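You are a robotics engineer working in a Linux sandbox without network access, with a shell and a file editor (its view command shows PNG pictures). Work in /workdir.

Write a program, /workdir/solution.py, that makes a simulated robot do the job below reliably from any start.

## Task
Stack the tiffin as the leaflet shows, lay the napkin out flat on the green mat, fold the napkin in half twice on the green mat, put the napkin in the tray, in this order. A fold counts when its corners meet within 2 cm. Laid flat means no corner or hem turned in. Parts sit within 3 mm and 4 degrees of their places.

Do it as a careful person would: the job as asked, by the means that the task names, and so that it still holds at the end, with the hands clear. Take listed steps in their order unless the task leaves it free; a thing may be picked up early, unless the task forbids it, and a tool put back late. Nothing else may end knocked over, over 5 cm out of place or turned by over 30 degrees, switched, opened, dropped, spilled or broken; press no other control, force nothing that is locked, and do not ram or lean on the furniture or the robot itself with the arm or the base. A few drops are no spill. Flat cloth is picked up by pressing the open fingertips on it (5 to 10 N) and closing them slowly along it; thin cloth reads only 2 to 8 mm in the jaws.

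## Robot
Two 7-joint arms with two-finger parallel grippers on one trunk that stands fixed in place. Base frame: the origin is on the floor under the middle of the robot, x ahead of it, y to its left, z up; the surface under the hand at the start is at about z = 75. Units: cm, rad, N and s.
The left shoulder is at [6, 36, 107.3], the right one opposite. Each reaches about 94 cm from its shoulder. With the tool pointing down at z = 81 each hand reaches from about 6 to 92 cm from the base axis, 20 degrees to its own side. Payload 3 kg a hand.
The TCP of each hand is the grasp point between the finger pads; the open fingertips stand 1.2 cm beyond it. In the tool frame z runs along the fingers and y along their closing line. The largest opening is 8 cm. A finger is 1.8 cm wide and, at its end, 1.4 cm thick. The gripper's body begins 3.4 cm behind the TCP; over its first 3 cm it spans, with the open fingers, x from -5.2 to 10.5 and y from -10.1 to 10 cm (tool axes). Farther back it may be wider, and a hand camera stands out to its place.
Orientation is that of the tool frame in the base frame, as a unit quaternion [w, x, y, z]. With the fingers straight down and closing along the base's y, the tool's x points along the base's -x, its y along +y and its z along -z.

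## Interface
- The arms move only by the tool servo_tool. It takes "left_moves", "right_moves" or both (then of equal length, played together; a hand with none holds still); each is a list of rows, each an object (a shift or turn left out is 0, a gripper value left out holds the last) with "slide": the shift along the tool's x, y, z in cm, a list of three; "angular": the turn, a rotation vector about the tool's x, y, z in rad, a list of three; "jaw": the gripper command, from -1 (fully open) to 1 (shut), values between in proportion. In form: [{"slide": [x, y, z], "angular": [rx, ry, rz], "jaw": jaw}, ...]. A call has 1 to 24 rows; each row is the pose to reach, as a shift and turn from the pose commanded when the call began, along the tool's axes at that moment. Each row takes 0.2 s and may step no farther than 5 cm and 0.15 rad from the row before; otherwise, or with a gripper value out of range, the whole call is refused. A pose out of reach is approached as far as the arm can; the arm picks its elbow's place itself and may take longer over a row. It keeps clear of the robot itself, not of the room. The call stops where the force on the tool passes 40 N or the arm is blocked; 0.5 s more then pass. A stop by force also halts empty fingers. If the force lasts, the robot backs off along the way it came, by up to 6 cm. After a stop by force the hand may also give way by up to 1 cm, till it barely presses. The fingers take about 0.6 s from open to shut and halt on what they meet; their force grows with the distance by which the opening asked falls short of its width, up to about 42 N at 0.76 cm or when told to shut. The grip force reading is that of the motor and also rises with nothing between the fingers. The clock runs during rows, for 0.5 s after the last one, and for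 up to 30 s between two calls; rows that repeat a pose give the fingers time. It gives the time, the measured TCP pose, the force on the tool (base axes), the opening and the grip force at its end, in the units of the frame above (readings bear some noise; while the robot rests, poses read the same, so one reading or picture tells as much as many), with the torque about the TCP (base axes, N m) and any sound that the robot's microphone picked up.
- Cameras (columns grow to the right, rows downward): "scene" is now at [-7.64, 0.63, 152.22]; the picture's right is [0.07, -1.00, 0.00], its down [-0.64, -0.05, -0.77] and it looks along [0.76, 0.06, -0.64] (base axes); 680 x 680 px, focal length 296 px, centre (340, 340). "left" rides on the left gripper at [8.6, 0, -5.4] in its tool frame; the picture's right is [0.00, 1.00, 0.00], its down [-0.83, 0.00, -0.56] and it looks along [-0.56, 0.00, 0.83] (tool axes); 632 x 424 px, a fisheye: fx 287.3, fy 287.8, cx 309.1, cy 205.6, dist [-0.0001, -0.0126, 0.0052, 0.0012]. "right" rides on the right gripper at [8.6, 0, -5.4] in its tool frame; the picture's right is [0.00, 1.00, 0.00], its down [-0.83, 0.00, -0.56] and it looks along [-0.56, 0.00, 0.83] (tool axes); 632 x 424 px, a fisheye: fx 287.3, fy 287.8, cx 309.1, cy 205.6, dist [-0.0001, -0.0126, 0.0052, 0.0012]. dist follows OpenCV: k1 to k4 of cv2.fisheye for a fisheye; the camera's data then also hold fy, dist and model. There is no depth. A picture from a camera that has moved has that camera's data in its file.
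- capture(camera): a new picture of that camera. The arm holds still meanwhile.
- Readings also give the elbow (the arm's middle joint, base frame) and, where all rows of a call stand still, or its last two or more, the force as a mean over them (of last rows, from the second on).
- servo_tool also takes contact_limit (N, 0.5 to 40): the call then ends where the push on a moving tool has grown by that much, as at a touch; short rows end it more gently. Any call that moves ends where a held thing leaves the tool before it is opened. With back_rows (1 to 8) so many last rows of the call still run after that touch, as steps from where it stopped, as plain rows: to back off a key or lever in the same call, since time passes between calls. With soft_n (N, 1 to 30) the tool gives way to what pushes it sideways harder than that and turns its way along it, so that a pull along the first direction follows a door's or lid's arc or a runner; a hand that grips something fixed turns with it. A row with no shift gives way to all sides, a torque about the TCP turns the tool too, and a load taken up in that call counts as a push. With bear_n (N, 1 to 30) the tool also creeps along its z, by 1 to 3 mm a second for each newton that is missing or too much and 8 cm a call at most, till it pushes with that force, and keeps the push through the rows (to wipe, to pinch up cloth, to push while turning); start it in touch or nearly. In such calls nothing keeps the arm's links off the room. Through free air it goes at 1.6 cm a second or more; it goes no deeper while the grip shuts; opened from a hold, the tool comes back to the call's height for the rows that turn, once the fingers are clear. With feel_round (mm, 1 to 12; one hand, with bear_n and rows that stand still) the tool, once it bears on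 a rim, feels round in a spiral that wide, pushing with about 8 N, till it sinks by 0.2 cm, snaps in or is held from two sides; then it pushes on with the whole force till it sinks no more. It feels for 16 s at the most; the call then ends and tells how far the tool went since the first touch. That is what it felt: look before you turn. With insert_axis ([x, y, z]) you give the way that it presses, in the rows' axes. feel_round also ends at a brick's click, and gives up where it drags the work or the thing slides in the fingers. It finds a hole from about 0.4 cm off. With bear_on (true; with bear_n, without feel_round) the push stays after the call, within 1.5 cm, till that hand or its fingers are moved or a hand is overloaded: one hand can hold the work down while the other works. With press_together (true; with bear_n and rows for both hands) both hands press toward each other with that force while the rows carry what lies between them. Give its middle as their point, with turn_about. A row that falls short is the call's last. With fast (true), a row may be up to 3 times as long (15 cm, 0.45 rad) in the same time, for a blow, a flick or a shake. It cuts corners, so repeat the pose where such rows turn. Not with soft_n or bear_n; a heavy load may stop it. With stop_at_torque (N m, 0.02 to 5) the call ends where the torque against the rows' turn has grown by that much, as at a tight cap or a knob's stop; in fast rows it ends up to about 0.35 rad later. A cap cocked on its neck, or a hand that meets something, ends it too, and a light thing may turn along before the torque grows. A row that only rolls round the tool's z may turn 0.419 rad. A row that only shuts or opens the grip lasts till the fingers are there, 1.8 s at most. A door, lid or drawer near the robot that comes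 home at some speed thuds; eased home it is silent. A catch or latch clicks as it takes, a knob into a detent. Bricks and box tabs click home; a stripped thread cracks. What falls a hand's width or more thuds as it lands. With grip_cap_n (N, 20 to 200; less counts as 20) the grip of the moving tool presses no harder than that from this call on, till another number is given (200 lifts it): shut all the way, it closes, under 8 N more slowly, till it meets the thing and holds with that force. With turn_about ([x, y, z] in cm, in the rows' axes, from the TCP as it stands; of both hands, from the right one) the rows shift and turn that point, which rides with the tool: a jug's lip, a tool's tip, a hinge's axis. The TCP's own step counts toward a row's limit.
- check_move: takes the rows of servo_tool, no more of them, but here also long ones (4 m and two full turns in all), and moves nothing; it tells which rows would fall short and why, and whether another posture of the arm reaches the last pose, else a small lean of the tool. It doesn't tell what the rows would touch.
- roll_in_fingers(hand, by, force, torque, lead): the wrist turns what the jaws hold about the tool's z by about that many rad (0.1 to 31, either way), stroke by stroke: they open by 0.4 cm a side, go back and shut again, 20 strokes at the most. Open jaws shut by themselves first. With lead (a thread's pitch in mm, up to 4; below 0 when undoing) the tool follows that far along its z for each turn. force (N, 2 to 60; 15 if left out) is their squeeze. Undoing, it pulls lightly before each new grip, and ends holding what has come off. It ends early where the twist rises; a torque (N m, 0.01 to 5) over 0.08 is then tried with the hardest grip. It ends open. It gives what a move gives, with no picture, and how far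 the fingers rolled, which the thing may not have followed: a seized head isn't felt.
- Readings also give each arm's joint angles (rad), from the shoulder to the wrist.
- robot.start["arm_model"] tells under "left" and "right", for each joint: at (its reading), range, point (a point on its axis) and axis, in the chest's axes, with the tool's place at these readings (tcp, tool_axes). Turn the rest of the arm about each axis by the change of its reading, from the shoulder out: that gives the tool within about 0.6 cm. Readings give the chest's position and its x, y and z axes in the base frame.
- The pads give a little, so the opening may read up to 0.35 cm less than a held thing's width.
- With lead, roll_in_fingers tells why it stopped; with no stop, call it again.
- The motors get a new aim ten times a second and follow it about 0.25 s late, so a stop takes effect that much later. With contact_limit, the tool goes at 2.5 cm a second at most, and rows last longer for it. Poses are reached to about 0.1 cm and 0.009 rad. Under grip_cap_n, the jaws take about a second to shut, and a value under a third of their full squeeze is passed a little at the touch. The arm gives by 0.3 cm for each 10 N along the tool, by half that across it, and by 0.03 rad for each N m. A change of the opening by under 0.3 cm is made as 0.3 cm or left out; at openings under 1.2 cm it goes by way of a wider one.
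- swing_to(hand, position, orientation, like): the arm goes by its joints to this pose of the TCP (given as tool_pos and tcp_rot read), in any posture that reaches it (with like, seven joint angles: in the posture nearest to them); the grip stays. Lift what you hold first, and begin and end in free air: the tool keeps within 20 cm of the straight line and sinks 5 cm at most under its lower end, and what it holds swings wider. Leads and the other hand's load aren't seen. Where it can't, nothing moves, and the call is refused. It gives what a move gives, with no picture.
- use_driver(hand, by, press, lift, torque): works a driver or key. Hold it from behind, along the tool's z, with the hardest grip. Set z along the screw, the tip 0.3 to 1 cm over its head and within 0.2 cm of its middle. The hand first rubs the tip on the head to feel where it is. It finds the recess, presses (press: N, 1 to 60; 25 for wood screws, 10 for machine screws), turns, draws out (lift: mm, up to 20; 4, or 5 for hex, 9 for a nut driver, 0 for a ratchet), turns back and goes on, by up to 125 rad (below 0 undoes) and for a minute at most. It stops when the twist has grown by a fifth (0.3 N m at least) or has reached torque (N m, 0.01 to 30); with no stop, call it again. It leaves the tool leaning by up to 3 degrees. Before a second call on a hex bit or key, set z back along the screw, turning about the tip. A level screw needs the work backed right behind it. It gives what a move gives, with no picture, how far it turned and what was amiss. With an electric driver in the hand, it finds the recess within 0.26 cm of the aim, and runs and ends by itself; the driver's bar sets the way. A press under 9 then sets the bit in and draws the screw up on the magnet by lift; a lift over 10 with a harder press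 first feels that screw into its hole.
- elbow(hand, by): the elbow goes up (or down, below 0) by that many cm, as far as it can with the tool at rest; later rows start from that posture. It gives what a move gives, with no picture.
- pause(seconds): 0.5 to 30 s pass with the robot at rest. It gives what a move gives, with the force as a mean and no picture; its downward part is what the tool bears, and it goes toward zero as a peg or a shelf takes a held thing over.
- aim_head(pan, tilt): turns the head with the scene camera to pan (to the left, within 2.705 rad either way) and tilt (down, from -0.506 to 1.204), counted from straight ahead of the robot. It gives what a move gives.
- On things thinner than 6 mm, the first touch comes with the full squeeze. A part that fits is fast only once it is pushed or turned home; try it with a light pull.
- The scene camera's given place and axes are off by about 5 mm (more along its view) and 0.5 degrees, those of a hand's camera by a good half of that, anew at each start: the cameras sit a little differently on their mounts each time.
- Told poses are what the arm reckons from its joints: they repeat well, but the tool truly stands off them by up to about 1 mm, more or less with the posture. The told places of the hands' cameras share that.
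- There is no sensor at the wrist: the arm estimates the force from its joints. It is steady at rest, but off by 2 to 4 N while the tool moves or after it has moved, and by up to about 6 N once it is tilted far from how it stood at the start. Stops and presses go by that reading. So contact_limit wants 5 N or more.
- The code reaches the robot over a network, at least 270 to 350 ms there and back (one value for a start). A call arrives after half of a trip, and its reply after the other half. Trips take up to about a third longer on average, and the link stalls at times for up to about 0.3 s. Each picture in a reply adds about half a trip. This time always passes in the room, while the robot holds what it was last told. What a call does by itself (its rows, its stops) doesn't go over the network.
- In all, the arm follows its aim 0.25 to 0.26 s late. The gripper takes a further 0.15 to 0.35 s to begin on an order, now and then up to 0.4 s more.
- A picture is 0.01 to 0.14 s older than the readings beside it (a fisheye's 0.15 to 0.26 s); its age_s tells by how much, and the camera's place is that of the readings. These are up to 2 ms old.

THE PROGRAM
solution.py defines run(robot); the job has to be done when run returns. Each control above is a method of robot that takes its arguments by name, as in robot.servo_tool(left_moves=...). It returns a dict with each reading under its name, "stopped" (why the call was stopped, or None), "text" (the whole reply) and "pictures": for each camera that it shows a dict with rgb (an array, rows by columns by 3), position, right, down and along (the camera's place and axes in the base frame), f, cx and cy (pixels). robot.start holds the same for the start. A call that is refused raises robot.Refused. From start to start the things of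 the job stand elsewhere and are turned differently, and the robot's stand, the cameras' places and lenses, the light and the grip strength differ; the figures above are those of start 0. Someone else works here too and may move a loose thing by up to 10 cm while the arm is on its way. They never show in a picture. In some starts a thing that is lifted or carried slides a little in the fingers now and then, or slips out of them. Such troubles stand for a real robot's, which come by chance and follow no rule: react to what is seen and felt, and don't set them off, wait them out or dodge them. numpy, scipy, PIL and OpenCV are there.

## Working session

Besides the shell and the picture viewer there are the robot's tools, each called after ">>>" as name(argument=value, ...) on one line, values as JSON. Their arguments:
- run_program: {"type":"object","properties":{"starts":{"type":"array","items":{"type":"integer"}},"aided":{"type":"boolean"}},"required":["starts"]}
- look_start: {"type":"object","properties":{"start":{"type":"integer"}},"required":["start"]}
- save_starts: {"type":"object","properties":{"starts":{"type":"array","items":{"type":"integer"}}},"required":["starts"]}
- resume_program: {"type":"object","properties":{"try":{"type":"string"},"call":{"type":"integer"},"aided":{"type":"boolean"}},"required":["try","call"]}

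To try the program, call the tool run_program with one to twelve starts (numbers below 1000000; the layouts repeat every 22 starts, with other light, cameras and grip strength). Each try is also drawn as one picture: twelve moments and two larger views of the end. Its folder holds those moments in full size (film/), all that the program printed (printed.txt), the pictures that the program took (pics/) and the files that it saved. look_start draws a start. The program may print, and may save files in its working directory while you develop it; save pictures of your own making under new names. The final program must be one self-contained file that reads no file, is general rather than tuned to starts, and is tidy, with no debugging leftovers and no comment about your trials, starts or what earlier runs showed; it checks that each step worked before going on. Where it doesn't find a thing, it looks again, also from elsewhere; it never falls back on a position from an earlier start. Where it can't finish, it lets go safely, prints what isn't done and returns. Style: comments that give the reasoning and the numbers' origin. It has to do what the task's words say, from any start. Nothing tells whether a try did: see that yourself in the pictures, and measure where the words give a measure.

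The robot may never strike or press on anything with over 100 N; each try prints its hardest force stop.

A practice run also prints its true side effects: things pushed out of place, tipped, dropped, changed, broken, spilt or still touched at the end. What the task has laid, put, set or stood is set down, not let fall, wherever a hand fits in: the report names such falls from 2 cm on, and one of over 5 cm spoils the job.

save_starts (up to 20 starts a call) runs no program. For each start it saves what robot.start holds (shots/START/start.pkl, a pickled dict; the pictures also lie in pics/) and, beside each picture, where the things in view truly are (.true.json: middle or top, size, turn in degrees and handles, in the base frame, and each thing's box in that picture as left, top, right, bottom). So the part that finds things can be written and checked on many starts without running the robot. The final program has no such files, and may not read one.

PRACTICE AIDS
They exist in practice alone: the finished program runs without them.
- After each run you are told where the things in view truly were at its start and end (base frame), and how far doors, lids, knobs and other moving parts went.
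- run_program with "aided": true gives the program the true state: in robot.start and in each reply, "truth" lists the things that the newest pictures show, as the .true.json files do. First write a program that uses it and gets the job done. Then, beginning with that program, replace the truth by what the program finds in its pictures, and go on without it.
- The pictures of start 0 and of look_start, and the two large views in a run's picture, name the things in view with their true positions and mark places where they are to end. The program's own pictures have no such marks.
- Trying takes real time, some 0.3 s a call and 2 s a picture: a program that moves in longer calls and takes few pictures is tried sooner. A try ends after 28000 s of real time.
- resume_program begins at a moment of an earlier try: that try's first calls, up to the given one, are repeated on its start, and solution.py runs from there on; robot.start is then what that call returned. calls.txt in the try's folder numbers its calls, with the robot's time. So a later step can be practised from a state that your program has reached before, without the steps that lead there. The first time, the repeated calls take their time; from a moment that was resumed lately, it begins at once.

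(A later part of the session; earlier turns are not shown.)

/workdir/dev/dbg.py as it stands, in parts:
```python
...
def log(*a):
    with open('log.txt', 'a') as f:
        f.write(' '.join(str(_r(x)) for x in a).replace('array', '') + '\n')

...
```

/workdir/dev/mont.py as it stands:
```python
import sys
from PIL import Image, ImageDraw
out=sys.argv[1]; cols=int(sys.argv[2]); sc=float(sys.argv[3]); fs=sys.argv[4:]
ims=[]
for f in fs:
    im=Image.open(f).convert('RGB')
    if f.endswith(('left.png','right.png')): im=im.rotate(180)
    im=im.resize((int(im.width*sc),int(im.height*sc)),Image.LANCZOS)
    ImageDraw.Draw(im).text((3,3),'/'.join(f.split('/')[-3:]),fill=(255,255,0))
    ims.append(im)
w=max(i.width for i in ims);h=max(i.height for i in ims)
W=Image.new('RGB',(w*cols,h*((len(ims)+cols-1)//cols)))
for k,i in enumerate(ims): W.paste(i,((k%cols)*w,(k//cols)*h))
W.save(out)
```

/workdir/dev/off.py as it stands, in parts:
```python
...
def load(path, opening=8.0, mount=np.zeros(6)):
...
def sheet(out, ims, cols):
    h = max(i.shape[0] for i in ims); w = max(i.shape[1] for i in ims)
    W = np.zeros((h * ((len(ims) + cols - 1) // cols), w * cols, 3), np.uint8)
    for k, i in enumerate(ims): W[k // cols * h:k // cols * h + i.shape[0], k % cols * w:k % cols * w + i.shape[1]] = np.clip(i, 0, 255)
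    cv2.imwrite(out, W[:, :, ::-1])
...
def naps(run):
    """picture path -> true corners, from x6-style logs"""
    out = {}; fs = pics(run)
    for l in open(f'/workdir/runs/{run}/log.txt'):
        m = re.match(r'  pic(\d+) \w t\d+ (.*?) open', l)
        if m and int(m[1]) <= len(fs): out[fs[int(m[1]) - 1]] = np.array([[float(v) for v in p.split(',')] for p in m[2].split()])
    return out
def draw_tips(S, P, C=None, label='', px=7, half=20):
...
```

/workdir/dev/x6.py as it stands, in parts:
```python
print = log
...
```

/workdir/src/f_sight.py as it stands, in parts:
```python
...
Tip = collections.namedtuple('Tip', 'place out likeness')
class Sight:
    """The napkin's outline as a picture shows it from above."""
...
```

>>> run_program(starts=[0,1,2,3,4,5,6,7,9,12,19,23], aided=true)

```text
start 0: the program ran to its end; ended at 154 s after 56 calls; force stops 0; side effects: none; picture: runs/048_start0/film.png
truly, at the start (base frame, cm): rice tin middle [54.9, 39.4, 77.3], turned -90.0 degrees; dal tin middle [72.2, 27.0, 77.3], turned -91.0 degrees; stew tin middle [66.4, 43.2, 77.3], turned -89.0 degrees; tiffin lid middle [85.0, 38.6, 76.7], turned -87.0 degrees; napkin middle [84.3, -33.9, 76.7], its own corners [[83.0, -24.0, 75.3], [88.5, -30.8, 75.1], [91.6, -40.3, 75.1], [76.8, -33.1, 75.1]], 26% lying open; green mat top [66.5, 2.5, 75.2], turned 90.0 degrees; tray top [56.5, -30.0, 75.5], turned -106.0 degrees; tiffin carrier middle [58.7, 27.0, 82.0], turned -90.0 degrees; tray middle [56.5, -30.0, 76.4], turned -106.0 degrees; spice scoop middle [59.0, 58.0, 75.5], turned -20.0 degrees; salt cup middle [58.0, 66.5, 77.0], turned -90.0 degrees
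truly, at the end (base frame, cm): rice tin middle [54.9, 39.4, 77.3], turned -90.0 degrees; dal tin middle [72.2, 27.0, 77.3], turned -91.0 degrees; stew tin middle [66.4, 43.2, 77.3], turned -89.0 degrees; tiffin lid middle [85.0, 38.6, 76.7], turned -87.0 degrees; napkin middle [42.2, 1.2, 75.6], its own corners [[36.8, -13.7, 76.3], [35.1, 10.9, 76.1], [49.2, 14.3, 75.0], [56.2, -8.3, 76.2]], 73% lying open; green mat top [66.5, 2.5, 75.2], turned 90.0 degrees; tray top [56.5, -30.0, 75.5], turned -106.0 degrees; tiffin carrier middle [58.7, 27.0, 82.0], turned -90.0 degrees; salt cup middle [58.0, 66.5, 77.0], turned -90.0 degrees; tray middle [56.5, -30.0, 76.4], turned -106.0 degrees; spice scoop middle [59.0, 58.0, 75.5], turned -20.0 degrees; turmeric cup middle [58.0, 75.5, 77.0], turned -90.0 degrees

start 1: the program ran to its end; ended at 133 s after 57 calls; force stops 0; side effects: none; picture: runs/048_start1/film.png
truly, at the start (base frame, cm): rice tin middle [45.2, 27.4, 77.3], turned -92.0 degrees; dal tin middle [71.8, 16.8, 77.3], turned -92.0 degrees; stew tin middle [69.9, 31.5, 77.3], turned -76.0 degrees; tiffin lid middle [84.2, 28.3, 76.7], turned -78.0 degrees; napkin middle [84.4, -43.9, 76.7], its own corners [[83.0, -34.0, 75.3], [88.5, -40.8, 75.1], [91.6, -50.3, 75.1], [76.8, -43.1, 75.1]], 26% lying open; green mat top [66.6, -7.5, 75.2], turned 90.0 degrees; tray top [60.5, -39.4, 75.5], turned -93.0 degrees; tiffin carrier middle [58.7, 17.0, 82.0], turned -90.0 degrees; tray middle [60.5, -39.4, 76.4], turned -93.0 degrees; tiffin leaflet middle [93.7, -5.5, 88.3], turned -90.0 degrees; spice scoop middle [59.0, 48.0, 75.5], turned -20.0 degrees
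truly, at the end (base frame, cm): rice tin middle [45.2, 27.4, 77.3], turned -92.0 degrees; dal tin middle [71.8, 16.8, 77.3], turned -92.0 degrees; stew tin middle [69.9, 31.5, 77.3], turned -76.0 degrees; tiffin lid middle [84.2, 28.3, 76.7], turned -78.0 degrees; napkin middle [48.4, -17.4, 75.9], its own corners [[53.2, -27.6, 77.1], [53.7, -17.0, 75.3], [55.2, -0.3, 75.6], [45.6, -18.0, 75.0]], 36% lying open; green mat top [66.6, -7.5, 75.2], turned 90.0 degrees; tray top [60.5, -39.4, 75.5], turned -93.0 degrees; tray middle [60.5, -39.4, 76.4], turned -93.0 degrees; turmeric cup middle [58.0, 65.5, 77.0], turned -90.0 degrees; salt cup middle [58.0, 56.5, 77.0], turned -90.0 degrees; tiffin carrier middle [58.7, 17.0, 82.0], turned -90.0 degrees; spice scoop middle [59.0, 48.0, 75.5], turned -20.0 degrees

start 2: the program ran to its end; ended at 145 s after 56 calls; force stops 0; side effects: none; picture: runs/048_start2/film.png
truly, at the start (base frame, cm): rice tin middle [56.4, 43.0, 77.3], turned -68.0 degrees; dal tin middle [72.5, 27.0, 77.3], turned -90.0 degrees; stew tin middle [70.7, 41.3, 77.3], turned -95.0 degrees; tiffin lid middle [84.5, 35.0, 76.7], turned -77.0 degrees; napkin middle [84.3, -33.9, 76.7], its own corners [[83.0, -24.0, 75.3], [88.5, -30.8, 75.1], [91.6, -40.3, 75.1], [76.8, -33.1, 75.1]], 26% lying open; green mat top [66.5, 2.5, 75.2], turned 90.0 degrees; tray top [59.4, -30.8, 75.5], turned -108.0 degrees; tray middle [59.4, -30.8, 76.4], turned -108.0 degrees; tiffin carrier middle [58.7, 27.0, 82.0], turned -90.0 degrees
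truly, at the end (base frame, cm): rice tin middle [56.4, 43.0, 77.3], turned -68.0 degrees; dal tin middle [72.5, 27.0, 77.3], turned -90.0 degrees; stew tin middle [70.7, 41.3, 77.3], turned -95.0 degrees; tiffin lid middle [84.5, 35.0, 76.7], turned -77.0 degrees; napkin middle [41.5, -2.7, 75.5], its own corners [[31.7, -14.9, 76.0], [47.4, -9.7, 75.4], [58.4, 6.0, 75.7], [33.0, 10.5, 75.1]], 73% lying open; green mat top [66.5, 2.5, 75.2], turned 90.0 degrees; tray top [59.4, -30.8, 75.5], turned -108.0 degrees; tiffin carrier middle [58.7, 27.0, 82.0], turned -90.0 degrees; salt cup middle [58.0, 66.5, 77.0], turned -90.0 degrees; spice scoop middle [59.0, 58.0, 75.5], turned -20.0 degrees; turmeric cup middle [58.0, 75.5, 77.0], turned -90.0 degrees; tray middle [59.4, -30.8, 76.4], turned -108.0 degrees

start 3: the program ran to its end; ended at 152 s after 58 calls; force stops 0; side effects: none; picture: runs/048_start3/film.png
truly, at the start (base frame, cm): rice tin middle [53.2, 43.3, 77.3], turned -68.0 degrees; dal tin middle [71.3, 28.1, 77.3], turned -91.0 degrees; stew tin middle [69.2, 44.3, 77.3], turned -98.0 degrees; tiffin lid middle [86.0, 34.3, 76.7], turned -83.0 degrees; napkin middle [84.3, -33.9, 76.7], its own corners [[83.0, -24.0, 75.3], [88.5, -30.8, 75.1], [91.6, -40.3, 75.1], [76.8, -33.1, 75.1]], 26% lying open; green mat top [66.5, 2.5, 75.2], turned 90.0 degrees; tray top [59.9, -28.2, 75.5], turned -92.0 degrees; tiffin carrier middle [58.7, 27.0, 82.0], turned -90.0 degrees; tray middle [59.9, -28.2, 76.4], turned -92.0 degrees; tiffin leaflet middle [93.7, 4.5, 88.3], turned -90.0 degrees; spice scoop middle [59.0, 58.0, 75.5], turned -20.0 degrees
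truly, at the end (base frame, cm): rice tin middle [53.2, 43.3, 77.3], turned -68.0 degrees; dal tin middle [71.3, 28.1, 77.3], turned -91.0 degrees; stew tin middle [69.2, 44.3, 77.3], turned -98.0 degrees; tiffin lid middle [86.0, 34.3, 76.7], turned -83.0 degrees; napkin middle [34.3, -4.5, 75.9], its own corners [[33.6, -16.2, 78.5], [28.5, -4.0, 75.1], [36.8, 12.6, 76.3], [38.8, -0.4, 75.0]], 39% lying open; green mat top [66.5, 2.5, 75.2], turned 90.0 degrees; tray top [59.9, -28.2, 75.5], turned -92.0 degrees; salt cup middle [58.0, 66.5, 77.0], turned -90.0 degrees; turmeric cup middle [58.0, 75.5, 77.0], turned -90.0 degrees; spice scoop middle [59.0, 58.0, 75.5], turned -20.0 degrees; tray middle [59.9, -28.2, 76.4], turned -92.0 degrees; tiffin carrier middle [58.7, 27.0, 82.0], turned -90.0 degrees

start 4: the program ran to its end; ended at 86 s after 35 calls; force stops 0; side effects: none; picture: runs/048_start4/film.png
truly, at the start (base frame, cm): rice tin middle [56.5, 44.5, 77.3], turned -115.0 degrees; dal tin middle [72.5, 27.0, 77.3], turned -90.0 degrees; stew tin middle [70.0, 43.8, 77.3], turned -79.0 degrees; tiffin lid middle [85.9, 33.6, 76.7], turned -106.0 degrees; napkin middle [84.3, -33.9, 76.7], its own corners [[83.0, -24.0, 75.3], [88.5, -30.8, 75.1], [91.6, -40.3, 75.1], [76.8, -33.1, 75.1]], 26% lying open; green mat top [66.5, 2.5, 75.2], turned 90.0 degrees; tray top [54.6, -29.9, 75.5], turned -96.0 degrees; tiffin carrier middle [58.7, 27.0, 82.0], turned -90.0 degrees; tray middle [54.6, -29.9, 76.4], turned -96.0 degrees; spice scoop middle [59.0, 58.0, 75.5], turned -20.0 degrees; tiffin leaflet middle [92.6, 3.3, 88.3], turned -91.0 degrees
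truly, at the end (base frame, cm): rice tin middle [56.5, 44.5, 77.3], turned -115.0 degrees; dal tin middle [72.5, 27.0, 77.3], turned -90.0 degrees; stew tin middle [70.0, 43.8, 77.3], turned -79.0 degrees; tiffin lid middle [85.9, 33.6, 76.7], turned -106.0 degrees; napkin middle [85.5, -34.8, 76.5], its own corners [[85.4, -24.9, 75.2], [90.0, -32.2, 75.1], [91.5, -42.3, 75.1], [77.8, -32.8, 75.1]], 26% lying open; green mat top [66.5, 2.5, 75.2], turned 90.0 degrees; tray top [54.6, -29.9, 75.5], turned -96.0 degrees; tray middle [54.6, -29.9, 76.4], turned -96.0 degrees; salt cup middle [58.0, 66.5, 77.0], turned -90.0 degrees; spice scoop middle [59.0, 58.0, 75.5], turned -20.0 degrees; turmeric cup middle [58.0, 75.5, 77.0], turned -90.0 degrees; tiffin leaflet middle [92.6, 3.3, 88.3], turned -91.0 degrees

start 5: the program ran to its end; ended at 155 s after 58 calls; force stops 0; side effects: none; picture: runs/048_start5/film.png
truly, at the start (base frame, cm): rice tin middle [52.0, 44.4, 77.3], turned -82.0 degrees; dal tin middle [71.5, 28.4, 77.3], turned -91.0 degrees; stew tin middle [71.7, 40.2, 77.3], turned -88.0 degrees; tiffin lid middle [84.1, 31.9, 76.7], turned -94.0 degrees; napkin middle [84.3, -33.9, 76.7], its own corners [[83.0, -24.0, 75.3], [88.5, -30.8, 75.1], [91.6, -40.3, 75.1], [76.8, -33.1, 75.1]], 26% lying open; green mat top [66.5, 2.5, 75.2], turned 90.0 degrees; tray top [60.7, -29.5, 75.5], turned -99.0 degrees; tiffin carrier middle [58.7, 27.0, 82.0], turned -90.0 degrees; tray middle [60.7, -29.5, 76.4], turned -99.0 degrees; tiffin leaflet middle [92.6, 3.9, 88.3], turned -90.0 degrees
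truly, at the end (base frame, cm): rice tin middle [52.0, 44.4, 77.3], turned -82.0 degrees; dal tin middle [71.5, 28.4, 77.3], turned -91.0 degrees; stew tin middle [71.7, 40.2, 77.3], turned -88.0 degrees; tiffin lid middle [84.1, 31.9, 76.7], turned -94.0 degrees; napkin middle [36.7, -2.3, 75.6], its own corners [[34.6, -19.5, 77.1], [40.2, -0.6, 75.0], [34.9, 15.8, 75.3], [46.0, -0.4, 76.0]], 36% lying open; green mat top [66.5, 2.5, 75.2], turned 90.0 degrees; tray top [60.7, -29.5, 75.5], turned -99.0 degrees; salt cup middle [58.0, 66.5, 77.0], turned -90.0 degrees; spice scoop middle [59.0, 58.0, 75.5], turned -20.0 degrees; turmeric cup middle [58.0, 75.5, 77.0], turned -90.0 degrees; tiffin carrier middle [58.7, 27.0, 82.0], turned -90.0 degrees; tray middle [60.7, -29.5, 76.4], turned -99.0 degrees

start 6: the program ran to its end; ended at 87 s after 35 calls; force stops 0; side effects: none; picture: runs/048_start6/film.png
truly, at the start (base frame, cm): rice tin middle [54.4, 50.8, 77.3], turned -113.0 degrees; dal tin middle [72.5, 37.0, 77.3], turned -90.0 degrees; stew tin middle [68.7, 54.4, 77.3], turned -95.0 degrees; tiffin lid middle [86.0, 46.8, 76.7], turned -118.0 degrees; napkin middle [84.3, -23.9, 76.7], its own corners [[83.0, -14.0, 75.3], [88.5, -20.8, 75.1], [91.6, -30.3, 75.1], [76.8, -23.1, 75.1]], 26% lying open; green mat top [66.5, 12.5, 75.2], turned 90.0 degrees; tray top [58.6, -17.7, 75.5], turned -87.0 degrees; tiffin carrier middle [58.7, 37.0, 82.0], turned -90.0 degrees; tray middle [58.6, -17.7, 76.4], turned -87.0 degrees
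truly, at the end (base frame, cm): rice tin middle [54.4, 50.8, 77.3], turned -113.0 degrees; dal tin middle [72.5, 37.0, 77.3], turned -90.0 degrees; stew tin middle [68.7, 54.4, 77.3], turned -95.0 degrees; tiffin lid middle [86.0, 46.8, 76.7], turned -118.0 degrees; napkin middle [85.5, -24.8, 76.5], its own corners [[85.6, -14.8, 75.1], [90.0, -22.3, 75.1], [91.5, -32.2, 75.1], [77.6, -22.7, 75.1]], 26% lying open; green mat top [66.5, 12.5, 75.2], turned 90.0 degrees; tray top [58.6, -17.7, 75.5], turned -87.0 degrees; tray middle [58.6, -17.7, 76.4], turned -87.0 degrees; spice scoop middle [59.0, 68.0, 75.5], turned -20.0 degrees; salt cup middle [58.0, 76.5, 77.0], turned -90.0 degrees; turmeric cup middle [58.0, 85.5, 77.0], turned -90.0 degrees

start 7: the program ran to its end; ended at 133 s after 57 calls; force stops 1, the hardest at 40 N; side effects: none; picture: runs/048_start7/film.png
truly, at the start (base frame, cm): rice tin middle [54.2, 51.7, 77.3], turned -97.0 degrees; dal tin middle [72.5, 37.0, 77.3], turned -90.0 degrees; stew tin middle [68.6, 53.9, 77.3], turned -72.0 degrees; tiffin lid middle [84.0, 49.1, 76.7], turned -97.0 degrees; napkin middle [84.3, -23.9, 76.7], its own corners [[83.0, -14.0, 75.3], [88.5, -20.8, 75.1], [91.6, -30.3, 75.1], [76.8, -23.1, 75.1]], 26% lying open; green mat top [66.5, 12.5, 75.2], turned 90.0 degrees; tray top [52.4, -21.6, 75.5], turned -118.0 degrees; tiffin carrier middle [58.7, 37.0, 82.0], turned -90.0 degrees; tray middle [52.4, -21.6, 76.4], turned -118.0 degrees; spice scoop middle [59.0, 68.0, 75.5], turned -20.0 degrees
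truly, at the end (base frame, cm): rice tin middle [54.2, 51.7, 77.3], turned -97.0 degrees; dal tin middle [72.5, 37.0, 77.3], turned -90.0 degrees; stew tin middle [68.6, 53.9, 77.3], turned -72.0 degrees; tiffin lid middle [84.0, 49.1, 76.7], turned -97.0 degrees; napkin middle [44.4, 2.5, 76.1], its own corners [[36.6, -11.7, 78.4], [48.4, 3.2, 75.3], [53.5, 18.2, 75.5], [40.9, 3.5, 75.1]], 28% lying open; green mat top [66.5, 12.5, 75.2], turned 90.0 degrees; tray top [52.4, -21.6, 75.5], turned -118.0 degrees; tray middle [52.4, -21.6, 76.4], turned -118.0 degrees; tiffin carrier middle [58.7, 37.0, 82.0], turned -90.0 degrees

start 9: the program ran to its end; ended at 140 s after 57 calls; force stops 1, the hardest at 48 N; side effects: none; picture: runs/048_start9/film.png
truly, at the start (base frame, cm): rice tin middle [54.0, 51.2, 77.3], turned -81.0 degrees; dal tin middle [71.9, 36.9, 77.3], turned -95.0 degrees; stew tin middle [67.6, 55.0, 77.3], turned -85.0 degrees; tiffin lid middle [86.3, 44.0, 76.7], turned -101.0 degrees; napkin middle [84.3, -23.9, 76.7], its own corners [[83.0, -14.0, 75.3], [88.5, -20.8, 75.1], [91.6, -30.3, 75.1], [76.8, -23.1, 75.1]], 26% lying open; green mat top [66.5, 12.5, 75.2], turned 90.0 degrees; tray top [60.3, -21.1, 75.5], turned -99.0 degrees; tiffin carrier middle [58.7, 37.0, 82.0], turned -90.0 degrees; tray middle [60.3, -21.1, 76.4], turned -99.0 degrees
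truly, at the end (base frame, cm): rice tin middle [54.0, 51.2, 77.3], turned -81.0 degrees; dal tin middle [71.9, 36.9, 77.3], turned -95.0 degrees; stew tin middle [67.6, 55.0, 77.3], turned -85.0 degrees; tiffin lid middle [86.3, 44.0, 76.7], turned -101.0 degrees; napkin middle [44.9, 2.7, 75.6], its own corners [[37.3, -11.4, 77.6], [46.3, 1.3, 75.1], [49.7, 21.4, 75.2], [42.7, 7.0, 75.1]], 39% lying open; green mat top [66.5, 12.5, 75.2], turned 90.0 degrees; tray top [60.3, -21.1, 75.5], turned -99.0 degrees; tray middle [60.3, -21.1, 76.4], turned -99.0 degrees; tiffin carrier middle [58.7, 37.0, 82.0], turned -90.0 degrees

start 12: the program ran to its end; ended at 138 s after 57 calls; force stops 1, the hardest at 46 N; side effects: none; picture: runs/048_start12/film.png
truly, at the start (base frame, cm): rice tin middle [45.5, 41.8, 77.3], turned -103.0 degrees; dal tin middle [72.0, 36.9, 77.3], turned -94.0 degrees; stew tin middle [65.0, 52.2, 77.3], turned -55.0 degrees; tiffin lid middle [85.8, 45.4, 76.7], turned -125.0 degrees; napkin middle [84.3, -23.9, 76.7], its own corners [[83.0, -14.0, 75.3], [88.5, -20.9, 75.1], [91.6, -30.3, 75.1], [76.7, -23.1, 75.1]], 26% lying open; green mat top [66.5, 12.5, 75.2], turned 90.0 degrees; tray top [57.9, -19.8, 75.5], turned -97.0 degrees; tray middle [57.9, -19.8, 76.4], turned -97.0 degrees; tiffin carrier middle [58.7, 37.0, 82.0], turned -90.0 degrees
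truly, at the end (base frame, cm): rice tin middle [45.5, 41.8, 77.3], turned -103.0 degrees; dal tin middle [72.0, 36.9, 77.3], turned -94.0 degrees; stew tin middle [65.0, 52.2, 77.3], turned -55.0 degrees; tiffin lid middle [85.8, 45.4, 76.7], turned -125.0 degrees; napkin middle [46.1, 3.3, 75.9], its own corners [[36.1, -5.0, 75.9], [50.8, 4.2, 76.3], [62.2, 8.0, 75.7], [53.8, 4.3, 77.5]], 32% lying open; green mat top [66.5, 12.5, 75.2], turned 90.0 degrees; tray top [57.9, -19.8, 75.5], turned -97.0 degrees; tray middle [57.9, -19.8, 76.4], turned -97.0 degrees; tiffin carrier middle [58.7, 37.0, 82.0], turned -90.0 degrees

start 19: the program ran to its end; ended at 134 s after 49 calls; force stops 0; side effects: none; picture: runs/048_start19/film.png
truly, at the start (base frame, cm): rice tin middle [54.1, 61.7, 77.3], turned -89.0 degrees; dal tin middle [72.5, 47.0, 77.3], turned -90.0 degrees; stew tin middle [66.6, 62.6, 77.3], turned -98.0 degrees; tiffin lid middle [79.9, 61.8, 76.7], turned -96.0 degrees; napkin middle [84.3, -13.9, 76.7], its own corners [[83.0, -4.0, 75.3], [88.5, -10.8, 75.1], [91.6, -20.3, 75.1], [76.8, -13.1, 75.1]], 26% lying open; green mat top [66.5, 22.5, 75.2], turned 90.0 degrees; tray top [54.8, -12.6, 75.5], turned -121.0 degrees; tray middle [54.8, -12.6, 76.4], turned -121.0 degrees; spice scoop middle [59.0, 78.0, 75.5], turned -20.0 degrees; salt cup middle [58.0, 86.5, 77.0], turned -90.0 degrees
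truly, at the end (base frame, cm): rice tin middle [54.1, 61.7, 77.3], turned -89.0 degrees; dal tin middle [72.5, 47.0, 77.3], turned -90.0 degrees; stew tin middle [66.6, 62.6, 77.3], turned -98.0 degrees; tiffin lid middle [79.9, 61.8, 76.7], turned -96.0 degrees; napkin middle [50.6, 13.0, 76.0], its own corners [[61.8, 11.6, 75.3], [65.5, 16.9, 76.2], [54.4, 16.3, 75.3], [40.4, 4.9, 75.9]], 45% lying open; green mat top [66.5, 22.5, 75.2], turned 90.0 degrees; tray top [54.8, -12.6, 75.5], turned -121.0 degrees; tray middle [54.8, -12.6, 76.4], turned -121.0 degrees; tiffin carrier middle [58.7, 47.0, 82.0], turned -90.0 degrees; tiffin leaflet middle [93.1, 24.2, 88.3], turned -88.0 degrees

start 23: the program ran to its end; ended at 132 s after 56 calls; force stops 0; side effects: none; picture: runs/048_start23/film.png
truly, at the start (base frame, cm): rice tin middle [45.2, 27.4, 77.3], turned -92.0 degrees; dal tin middle [71.9, 16.8, 77.3], turned -93.0 degrees; stew tin middle [69.9, 31.5, 77.3], turned -76.0 degrees; tiffin lid middle [84.2, 28.3, 76.7], turned -78.0 degrees; napkin middle [84.3, -43.9, 76.7], its own corners [[83.0, -34.0, 75.3], [88.5, -40.9, 75.1], [91.6, -50.3, 75.1], [76.7, -43.1, 75.1]], 26% lying open; green mat top [66.5, -7.5, 75.2], turned 90.0 degrees; tray top [60.5, -39.4, 75.5], turned -93.0 degrees; tray middle [60.5, -39.4, 76.4], turned -93.0 degrees; tiffin carrier middle [58.7, 17.0, 82.0], turned -90.0 degrees; tiffin leaflet middle [93.7, -5.5, 88.3], turned -90.0 degrees
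truly, at the end (base frame, cm): rice tin middle [45.2, 27.4, 77.3], turned -92.0 degrees; dal tin middle [71.9, 16.8, 77.3], turned -93.0 degrees; stew tin middle [69.9, 31.5, 77.3], turned -76.0 degrees; tiffin lid middle [84.2, 28.3, 76.7], turned -78.0 degrees; napkin middle [47.6, -16.8, 76.0], its own corners [[45.9, -14.5, 76.5], [42.5, -9.7, 76.2], [56.5, -3.4, 75.3], [40.0, -16.7, 75.1]], 34% lying open; green mat top [66.5, -7.5, 75.2], turned 90.0 degrees; tray top [60.5, -39.4, 75.5], turned -93.0 degrees; tray middle [60.5, -39.4, 76.4], turned -93.0 degrees; turmeric cup middle [58.1, 65.5, 77.0], turned -90.0 degrees; salt cup middle [58.1, 56.5, 77.0], turned -90.0 degrees; tiffin carrier middle [58.7, 17.0, 82.0], turned -90.0 degrees; spice scoop middle [59.1, 48.0, 75.5], turned -20.0 degrees
```

```bash
cd /workdir; cat > dev/short.sh <<'E'
#!/bin/bash
# usage: short.sh RUN starts...
R=$1; shift
for s in "$@"; do echo "== $s"; grep -v "^mat\|pic1[01] " /workdir/runs/${R}_start$s/log.txt | python3 -c "
import sys,re
for l in sys.stdin:
    l=re.sub(r'(\d\.\d\d)\d+',r'\1',l); l=l.replace('np.float64','').replace('Tip(place=','').replace('likeness=','L').replace(' out=','')
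    l=re.sub(r' +',' ',l); l=re.sub(r' top .* sides','',l); l=l.replace('(the readings are from after the stop)','').replace('; the commanded pose is now the measured one','').replace('out of reach, approached as far as the arm can','OOR')
    print(l.rstrip()[:170])"; done
E
chmod +x dev/short.sh; dev/short.sh 048 0 1 2 3 4 5 7 9 12 19 23
```

```text
== 0
> open_up
tip ([ 83.19 -24.16] [-0.81 0.59] 0.8) 9.95 (right [0. 0. 0. 0.95 0.09 0.12])
 . gather True (8.0 0.15)
 pic12 l t89 39.1,-14.5,4.1 61.0,-5.0,0.1 58.3,5.8,2.4 56.3,0.3,0.4 open 0.35 [24.2 11.4 6.2 23. ] max 28.0
tip ([61.8 -7.07] [ 0.73 -0.68] 0.78) 24.43 (left [ 0. 0. 0. -2.32 0. 0. ])
 . gather True (0.22 0.15)
tight 25.51 (-1.2 -0.7 -1.6) (2.1 -0.2 -0.3)
 pic13 l t114 39.1,-14.5,21.2 61.7,-3.1,21.4 63.1,2.5,1.2 39.8,-7.5,-0.1 open 0.23 [25.3 21. 25.4 22.4] max 35.6
 . lay True (0.25 0.15)
 pic14 l t135 36.0,-13.0,1.9 35.1,11.0,1.0 49.2,14.3,-0.2 56.2,-8.3,1.0 open 0.72 [24. 14.5 23.7 20.8] max 30.4
> part_layers
 pic15 r t153 36.8,-13.7,1.1 35.1,10.9,0.9 49.2,14.3,-0.2 56.2,-8.3,1.0 open 0.73 [24.7 14.5 23.7 20.1] max 30.7
== 1
> open_up
tip ([ 83.35 -34.26] [-0.79 0.62] 0.78) 9.99 (right [0. 0. 0. 0.9 0.09 0.12])
 . gather True (8.01 0.2)
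 pic12 l t86 39.2,-24.9,4.3 58.1,-14.1,1.2 62.6,-3.7,0.7 54.4,-9.2,3.8 open 0.42 [22. 11.3 10.3 21.9] max 31.8
tip ([62.72 -4.06] [0.59 0.81] 0.94) 31.66 (left [ 0. 0. 0. -0.63 0. -0. ])
 . gather True (0.17 0.2)
tight 37.83 (-5.8 -1.9 1.1) (4.7 3.3 0.3)
 pic13 l t111 39.5,-24.7,21.5 55.0,-14.1,5.9 68.0,-1.0,22.2 51.7,-11.6,8.0 open 0.28 [24.4 24.6 24.1 22.4] max 37.1
 !! 113.9 ['right hand OOR: row 6 (row 6: joint 5, 6 at its end (1 is at the shoulder); short by 0.7 cm and 0.05 rad)']
 !! 114.9 ['right hand OOR: row 1 (row 1: joint 5, 6 at its end (1 is at the shoulder); short by 1.1 cm and 0.07 rad)']
 . lay False (0.17 0.2)
 !! 124.7 ['right hand OOR: row 2 (row 2: joint 5, 6 at its end (1 is at the shoulder); short by 1.1 cm and 0.05 rad)']
 !! 126.3 ['right hand OOR: row 4 (row 4: joint 1, 6 at its end (1 is at the shoulder); short by 2.4 cm and 0.08 rad)']
 !! 130.5 ['right hand OOR: row 1 (row 1: joint 1, 5, 6 at its end (1 is at the shoulder); short by 1.4 cm and 0.01 rad)']
 !! 132.1 ['right hand OOR: row 1 (row 1: joint 1, 5, 6 at its end (1 is at the shoulder); short by 3.4 cm and 0.0 rad)']
 pic14 r t132 53.2,-27.6,1.9 53.7,-17.0,0.1 55.2,-0.3,0.4 45.6,-18.0,-0.2 open 0.36 [10.8 16.8 20.1 12.4] max 27.4
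== 2
> open_up
tip ([ 83.28 -24.02] [-0.79 0.62] 0.79) 10.01 (right [0. 0. 0. 0.91 0.09 0.12])
 . gather True (8.0 0.26)
 pic12 l t87 38.4,-14.2,4.7 48.3,-0.6,1.3 64.0,0.5,1.2 47.9,7.2,-0.1 open 0.4 [17.2 15.7 17.5 23.9] max 29.7
tip ([47.69 7.01] [-0.35 0.94] 0.9) 23.25 (left [0. 0. 0. 0.35 0. 0. ])
 . gather True (0.22 0.22)
tight 23.56 (-1.8 -2.9 -0.9) (1.6 0.8 0.0)
 pic13 l t107 38.4,-14.1,21.8 38.0,-11.6,7.6 54.0,-1.2,0.1 50.5,5.9,20.3 open 0.2 [14.4 20.5 21.7 23.4] max 29.7
 . lay True (0.23 0.24)
 pic14 l t126 35.3,-12.1,2.6 47.4,-9.7,0.3 58.4,6.0,0.5 33.0,10.5,-0.1 open 0.71 [12.5 19.2 25.8 22.9] max 29.4
> part_layers
 pic15 r t144 31.7,-14.9,0.8 47.4,-9.7,0.2 58.4,6.0,0.5 33.0,10.5,-0.1 open 0.73 [16.5 19.2 25.8 25.4] max 33.9
== 3
> open_up
tip ([ 83.24 -24.15] [-0.78 0.63] 0.79) 10.05 (right [0. 0. 0. 0.89 0.09 0.12])
 . gather True (8.0 0.22)
 pic12 l t89 39.5,-15.0,3.8 50.0,-5.4,0.3 66.2,-4.0,0.4 52.3,3.1,1.9 open 0.38 [14.7 16.3 15.7 22.2] max 29.1
tip ([65.82 -4.37] [1. 0.09] 0.4) 29.21 (left [ 0. 0. 0. -1.48 0. -0. ])
 . gather True (0.29 0.21)
tight 31.79 (-3.8 -2.0 -0.3) (4.5 2.1 -0.7)
 pic13 l t112 39.7,-14.9,21.0 46.2,-3.7,15.4 68.2,-4.0,20.1 52.6,-5.5,5.7 open 0.18 [14.1 22.5 21.3 22.1] max 30.5
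 . lay True (0.17 0.21)
 pic14 l t128 36.3,-16.2,1.8 29.0,-2.6,-0.1 37.3,14.2,1.1 39.2,1.0,-0.2 open 0.38 [15.6 18.8 13.4 17.6] max 30.4
> part_layers
apex ([42.89 4.58] [0.92 0.4 ] 0.55) [38.39 4.18 76.55 1.2 0. 0. ]
 pic15 r t147 33.6,-16.2,3.3 28.5,-4.0,-0.1 36.8,12.6,1.1 38.8,-0.4,-0.2 open 0.39 [13.7 18.6 13.2 17. ] max 29.1
 pic16 r t151 33.6,-16.2,3.3 28.5,-4.0,-0.1 36.8,12.6,1.1 38.8,-0.4,-0.2 open 0.39 [13.7 18.6 13.2 17. ] max 29.1
== 4
> open_up
tip ([ 83.26 -24.23] [-0.79 0.62] 0.79) 10.03 (right [0. 0. 0. 0.91 0.09 0.12])
 . gather False (8.0 0.0)
 pic12 r t84 85.4,-24.9,0.0 90.0,-32.2,-0.1 91.5,-42.3,-0.1 77.8,-32.8,-0.1 open 0.26 [ 8.6 10.2 16.7 11. ] max 18.4
== 5
> open_up
tip ([ 83.28 -24.25] [-0.79 0.62] 0.79) 9.91 (right [0. 0. 0. 0.91 0.09 0.12])
 . gather True (8.02 0.49)
 pic12 l t91 38.2,-13.1,3.8 55.7,1.2,1.1 66.4,3.7,0.1 58.7,-2.4,1.5 open 0.39 [22.8 11. 9.9 23.2] max 33.0
tip ([68.29 4.04] [0.83 0.56] 0.65) 35.14 (left [ 0. 0. 0. -0.98 0. -0. ])
 . gather True (0.19 0.15)
tight 37.41 (-3.5 -4.4 -1.5) (2.0 2.3 -0.6)
 pic13 l t114 38.3,-13.0,21.0 53.8,0.9,12.5 70.3,5.0,20.7 54.6,2.1,12.2 open 0.31 [22.5 18.9 18.1 23.9] max 36.7
 . lay True (0.19 0.15)
 pic14 l t130 34.3,-18.9,1.7 40.2,-0.6,-0.2 34.9,15.8,0.1 46.0,-0.4,0.8 open 0.35 [19.3 17.2 19.7 21.9] max 34.7
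> part_layers
apex ([46.16 -0.05] [0.98 0.21] 0.88) [41.67 0.45 76.55 1. 0. 0. ]
 pic15 r t150 34.6,-19.5,1.9 40.2,-0.6,-0.2 34.9,15.8,0.1 46.0,-0.4,0.8 open 0.36 [19.8 17.2 19.7 22.3] max 35.3
 pic16 r t153 34.6,-19.5,1.9 40.2,-0.6,-0.2 34.9,15.8,0.1 46.0,-0.4,0.8 open 0.36 [19.8 17.2 19.7 22.3] max 35.3
== 7
> open_up
tip ([ 83.21 -14.26] [-0.79 0.61] 0.81) 9.97 (right [0. 0. 0. 0.92 0.12 0.16])
 . gather True (8.0 0.12)
 pic12 l t86 39.5,-1.9,4.9 54.8,6.1,0.2 64.1,17.7,0.1 44.8,16.6,-0.1 open 0.45 [17.9 14.9 19.3 19.9] max 31.8
tip ([63.61 17.62] [0.92 0.38] 0.52) 33.65 (left [ 0. 0. 0. -1.18 0. -0. ])
 . gather True (0.2 0.12)
tight 35.52 (-1.8 -0.7 -0.2) (2.4 1.7 -2.3)
 pic13 l t108 40.1,-1.9,22.2 52.6,7.1,7.5 64.2,19.7,20.6 49.3,7.6,6.2 open 0.18 [21.3 21.6 24. 20.8] max 32.4
 !! 110.8 ['right hand OOR: row 5 (row 5: joint 5, 6 at its end (1 is at the shoulder); short by 0.6 cm and 0.03 rad)']
 !! 111.8 ['right hand OOR: row 1 (row 1: joint 5, 6 at its end (1 is at the shoulder); short by 1.1 cm and 0.07 rad)']
 . lay False (0.22 0.12)
 !! 120.5 ['right hand OOR: row 2 (row 2: joint 5, 6 at its end (1 is at the shoulder); short by 2.6 cm and 0.10 rad)']
 !! 121.7 ['right hand OOR: row 2 (row 2: joint 5, 6 at its end (1 is at the shoulder); short by 2.3 cm and 0.12 rad)']
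 !! 125.5 ['right hand OOR: row 1 (row 1: joint 5, 6 at its end (1 is at the shoulder); short by 1.1 cm and 0.01 rad)']
 !! 126.6 ['right hand OOR: row 1 (row 1: joint 5, 6 at its end (1 is at the shoulder); short by 0.7 cm and 0.0 rad)']
 !! 132.7 ['stopped in row 14 (left hand): the force on the tool passed its limit at 40 N  (hand on the other arm)']
 pic14 l t132 36.6,-11.7,3.2 48.4,3.2,0.1 53.5,18.2,0.3 40.9,3.5,-0.1 open 0.28 [19.3 15.8 19.4 16.1] max 34.5
== 9
> open_up
tip ([ 83.31 -14.29] [-0.81 0.59] 0.79) 9.91 (right [0. 0. 0. 0.94 0.14 0.19])
 . gather True (8.0 0.2)
 pic12 l t89 38.8,-4.2,4.2 56.2,3.8,0.7 64.9,19.0,0.1 54.4,11.1,1.0 open 0.42 [19.5 17.5 13.2 22.1] max 35.2
tip ([64.69 18.8 ] [0.82 0.58] 0.92) 34.96 (left [ 0. 0. 0. -0.96 0. -0. ])
 . gather True (0.23 0.2)
tight 37.23 (-1.9 -1.9 0.9) (1.8 1.3 0.6)
 pic13 l t112 38.9,-4.1,21.4 53.2,8.0,7.0 66.1,20.7,20.3 52.8,8.0,4.6 open 0.22 [23.6 22.5 24.2 24.9] max 36.8
 !! 115.3 ['right hand OOR: row 5 (row 5: joint 5, 6 at its end (1 is at the shoulder); short by 0.6 cm and 0.03 rad)']
 !! 116.5 ['right hand OOR: row 1 (row 1: joint 5, 6 at its end (1 is at the shoulder); short by 1.1 cm and 0.07 rad)']
 . lay False (0.23 0.2)
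 !! 126.1 ['right hand OOR: row 2 (row 2: joint 5, 6 at its end (1 is at the shoulder); short by 2.6 cm and 0.10 rad)']
 !! 127.4 ['right hand OOR: row 2 (row 2: joint 5, 6 at its end (1 is at the shoulder); short by 2.3 cm and 0.12 rad)']
 !! 131.5 ['right hand OOR: row 1 (row 1: joint 5, 6 at its end (1 is at the shoulder); short by 1.2 cm and 0.01 rad)']
 !! 132.6 ['right hand OOR: row 1 (row 1: joint 5, 6 at its end (1 is at the shoulder); short by 0.7 cm and 0.0 rad)']
 !! 139.2 ['stopped in row 15 (right hand): the force on the tool passed its limit at 48 N  (hand on the other arm)']
 pic14 l t139 37.3,-11.4,2.4 46.3,1.3,-0.1 49.7,21.4,0.0 42.7,7.0,-0.1 open 0.39 [15.8 20.4 16. 19.3] max 35.1
== 12
> open_up
tip ([ 83.19 -14.37] [-0.79 0.61] 0.77) 9.99 (right [0. 0. 0. 0.92 0.12 0.16])
 . gather True (8.0 0.16)
 pic12 l t88 38.1,-3.4,3.8 62.5,0.6,0.1 63.7,17.1,0.8 63.3,0.7,0.9 open 0.44 [25. 16.6 16.4 25.7] max 32.9
tip ([63.33 0.66] [ 0.87 -0.49] 0.84) 25.85 (left [ 0. 0. 0. 1.06 -0. -0. ])
 . gather True (0.23 0.16)
tight 25.4 (-3.7 -1.6 0.1) (2.8 1.3 -0.8)
 pic13 l t109 38.3,-3.4,20.8 61.9,2.4,20.2 61.5,12.0,0.1 62.2,2.9,21.2 open 0.16 [24.3 22.3 23. 24.7] max 34.7
 !! 114.1 ['right hand OOR: row 5 (row 5: joint 5, 6 at its end (1 is at the shoulder); short by 1.2 cm and 0.07 rad)']
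 !! 115.2 ['right hand OOR: row 1 (row 1: joint 5, 6 at its end (1 is at the shoulder); short by 0.8 cm and 0.05 rad)']
 !! 119.5 ['left hand OOR: row 7 (row 7: the arm would meet the other arm; short by 1.3 cm and 0.0 rad)']
 . lay False (0.23 0.16)
 !! 124.5 ['stopped in row 6 (left hand): the force on the tool passed its limit at 46 N  (hand on the other arm)']
 !! 126.1 ['right hand OOR: row 3 (row 3: joint 5, 6 at its end (1 is at the shoulder); short by 1.3 cm and 0.05 rad)']
 !! 127.2 ['right hand OOR: row 1 (row 1: joint 5, 6 at its end (1 is at the shoulder); short by 1.0 cm and 0.05 rad)']
 !! 132.5 ['right hand OOR: row 5 (row 5: joint 5, 6 at its end (1 is at the shoulder); short by 3.3 cm and 0.03 rad)']
 !! 134.1 ['right hand OOR: row 2 (row 2: joint 5, 6 at its end (1 is at the shoulder); short by 1.1 cm and 0.01 rad)']
 pic14 l t137 36.1,-5.0,0.7 50.8,4.2,1.1 62.2,8.0,0.5 53.8,4.3,2.3 open 0.32 [17.3 12. 9.4 20.1] max 29.2
== 19
> open_up
tip ([83.26 -4.29] [-0.79 0.62] 0.76) 9.95 None
tip ([ 74.92 -13.93] [-0.92 0.39] 0.76) 9.24 (right [0. 0. 0. 1.17 0. 0. ])
 . gather True (7.99 0.23)
 pic12 l t90 61.9,11.4,0.1 66.9,18.8,1.0 54.4,16.3,0.1 40.3,4.6,3.4 open 0.42 [ 9. 12.8 18.6 22.9] max 30.2
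tip ([61.54 11.34] [ 0.87 -0.49] 0.43) 24.01 (left [ 0. 0. 0. -2.08 0. 0. ])
 . gather False (0.0 0.23)
 !! 122.9 ['right hand OOR: row 6 (row 6: joint 5 at its end (1 is at the shoulder); short by 2.0 cm and 0.03 rad)']
 !! 128.7 ['right hand OOR: row 5 (row 5: joint 5, 6 at its end (1 is at the shoulder); short by 2.2 cm and 0.03 rad)']
 pic13 l t132 61.8,11.6,0.1 65.5,16.9,1.0 54.4,16.3,0.1 40.4,4.9,0.7 open 0.45 [ 6.5 11.2 18.1 22.4] max 27.8
== 23
> open_up
tip ([ 83.12 -34.24] [-0.79 0.62] 0.76) 9.93 (right [0. 0. 0. 0.91 0.09 0.12])
 . gather True (8.0 0.19)
 pic12 l t88 38.5,-24.6,3.0 58.6,-8.5,0.2 67.3,-9.0,0.1 50.4,-5.5,0.1 open 0.42 [25.9 8.7 17.3 22.7] max 32.9
tip ([68.74 -9.44] [0.91 0.41] 0.89) 33.88 (left [ 0. 0. 0. -1.15 0. -0. ])
 . gather True (0.25 0.19)
tight 34.91 (-1.7 -0.6 -0.1) (4.8 -0.4 -1.0)
 pic13 l t110 39.2,-24.5,20.3 58.7,-12.1,11.1 69.5,-8.4,20.2 52.6,-17.0,6.8 open 0.21 [24.9 14.6 23.2 20.4] max 34.3
 !! 113.2 ['right hand OOR: row 6 (row 6: joint 5, 6 at its end (1 is at the shoulder); short by 0.9 cm and 0.05 rad)']
 !! 114.3 ['right hand OOR: row 1 (row 1: joint 5, 6 at its end (1 is at the shoulder); short by 0.6 cm and 0.05 rad)']
 . lay False (0.25 0.19)
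 !! 124.6 ['right hand OOR: row 2 (row 2: joint 5, 6 at its end (1 is at the shoulder); short by 1.0 cm and 0.05 rad)']
 !! 126.3 ['right hand OOR: row 4 (row 4: joint 1, 6 at its end (1 is at the shoulder); short by 2.4 cm and 0.08 rad)']
 !! 130.3 ['right hand OOR: row 1 (row 1: joint 1, 6 at its end (1 is at the shoulder); short by 1.4 cm and 0.01 rad)']
 !! 131.8 ['right hand OOR: row 1 (row 1: joint 1, 5, 6 at its end (1 is at the shoulder); short by 3.0 cm and 0.01 rad)']
 pic14 r t131 45.9,-14.5,1.3 42.5,-9.7,1.0 56.5,-3.4,0.1 40.0,-16.7,-0.1 open 0.34 [ 5.9 15.4 21.2 6.5] max 21.2
```

```bash
cd /workdir && cat > /tmp/t.py <<'E'
import sys; sys.path.insert(0,'/workdir/dev')
from off import *
ims=[]
for r in (0,1,2,3,5,7,9,12,19,23):
    N=naps('048_start%d'%r); f=list(N)[2]; C=N[f]
    P=load(f); S=Sight(P,C[:,:2].mean(0)); ims.append(draw_tips(S,P,C,'%d %s'%(r,f[-13:-9]),px=8,half=19))
for r in (0,2,3,5):
    N=naps('048_start%d'%r); f=list(N)[4]; C=N[f]
    P=load(f); S=Sight(P,C[:,:2].mean(0)); ims.append(draw_tips(S,P,C,'%d %s'%(r,f[-13:-9]),px=8,half=19))
N=naps('048_start4'); f=list(N)[1]; C=N[f]; P=load(f); S=Sight(P,C[:,:2].mean(0)); ims.append(draw_tips(S,P,C,'4',px=8,half=19))
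sheet('v/a.png',ims,5)
E
rm -f v/a.png; python3 /tmp/t.py; sed -n 30,60p runs/048_start9/calls.txt | cut -c1-150; python3 - <<'E'
import pickle
d=pickle.load(open('/workdir/shots/0/start.pkl','rb'))
import json
for j in d['arm_model']['right']['joints'] if 'joints' in d['arm_model']['right'] else [d['arm_model']['right']]: print(j)
E
```

```text
30 72.2 s servo_tool
31 77.8 s servo_tool
32 79.7 s servo_tool
33 85.2 s servo_tool
34 89.5 s servo_tool
35 90.0 s capture
36 94.4 s servo_tool
37 96.9 s servo_tool
38 99.1 s servo_tool
39 100.5 s servo_tool
40 104.3 s servo_tool
41 108.0 s servo_tool
42 112.9 s servo_tool
43 113.3 s capture
44 115.3 s servo_tool
45 116.5 s servo_tool
46 118.0 s servo_tool
47 120.1 s servo_tool
48 121.3 s servo_tool
49 124.8 s servo_tool
50 126.1 s servo_tool
51 127.4 s servo_tool
52 129.3 s servo_tool
53 130.4 s servo_tool
54 131.5 s servo_tool
55 132.6 s servo_tool
56 139.2 s servo_tool
57 139.5 s capture
{'at': [0.34243, 0.00157, 0.06981, 2.10871, -0.00052, 1.03184, 0.4119], 'range': [[-2.86234, 2.86234], [-1.72788, 1.72788], [-2.86234, 2.86234], [0.10472, 3.03687], [-2.86234, 2.86234], [-0.57596, 3.12414], [-3.64774, 2.07694]], 'point': [[6.0, -36.0, 0.0], [6.0, -36.0, 0.0], [6.05, -35.98, 31.6], [13.61, -32.68, 31.59], [47.67, -17.77, 18.94], [47.67, -17.77, 18.94], [55.73, -14.25, 8.24]], 'axis': [[0.0, 0.0, 1.0], [-0.3358, 0.9419, 0.0], [0.0015, 0.0005, 1.0], [-0.4008, 0.9162, 0.0001], [0.7861, 0.3439, -0.5137], [-0.401, 0.9161, -0.0003], [-0.0003, -0.0005, -1.0]], 'slides': [False, False, False, False, False, False, False], 'tcp': [55.73, -14.25, -1.76], 'tool_axes': [[-1.0, -0.0008, 0.0003], [-0.0008, 1.0, -0.0005], [-0.0003, -0.0005, -1.0]]}
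```

View /workdir/v/a.png

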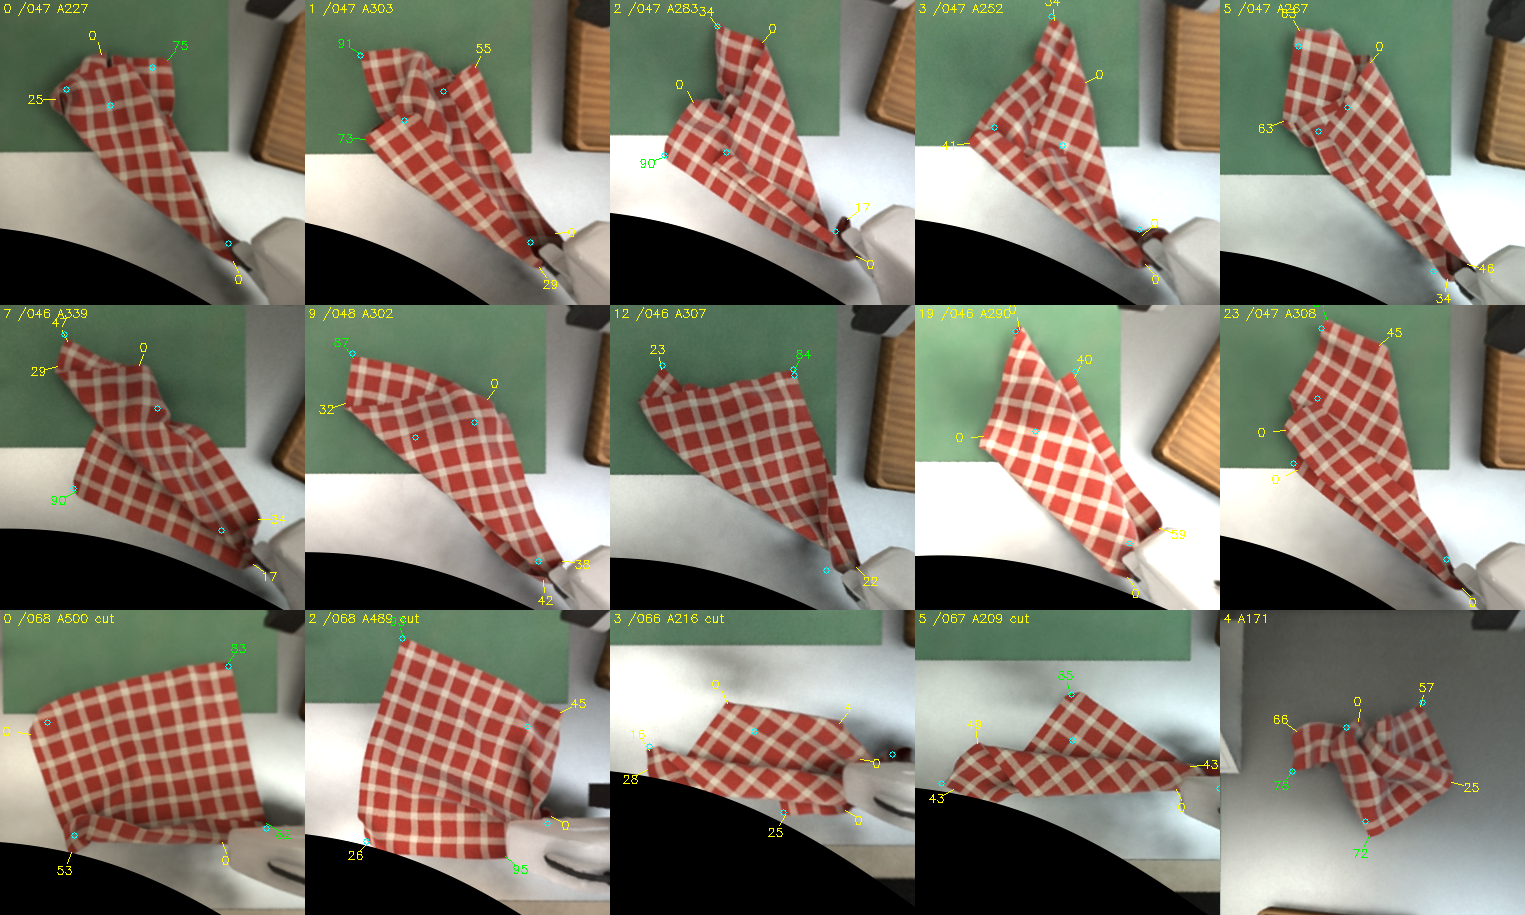

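```bash
cd /workdir && ls runs/048_start12/film; rm -f v/a.png; python3 dev/mont.py v/a.png 3 0.55 $(ls runs/048_start12/film/* | sed -n 10,12p) $(ls runs/048_start9/film/* | sed -n 10,12p)
```

```text
00_0s.png
01_15s.png
02_23s.png
03_38s.png
04_53s.png
05_67s.png
06_77s.png
07_94s.png
08_107s.png
09_122s.png
10_129s.png
11_138s.png
```

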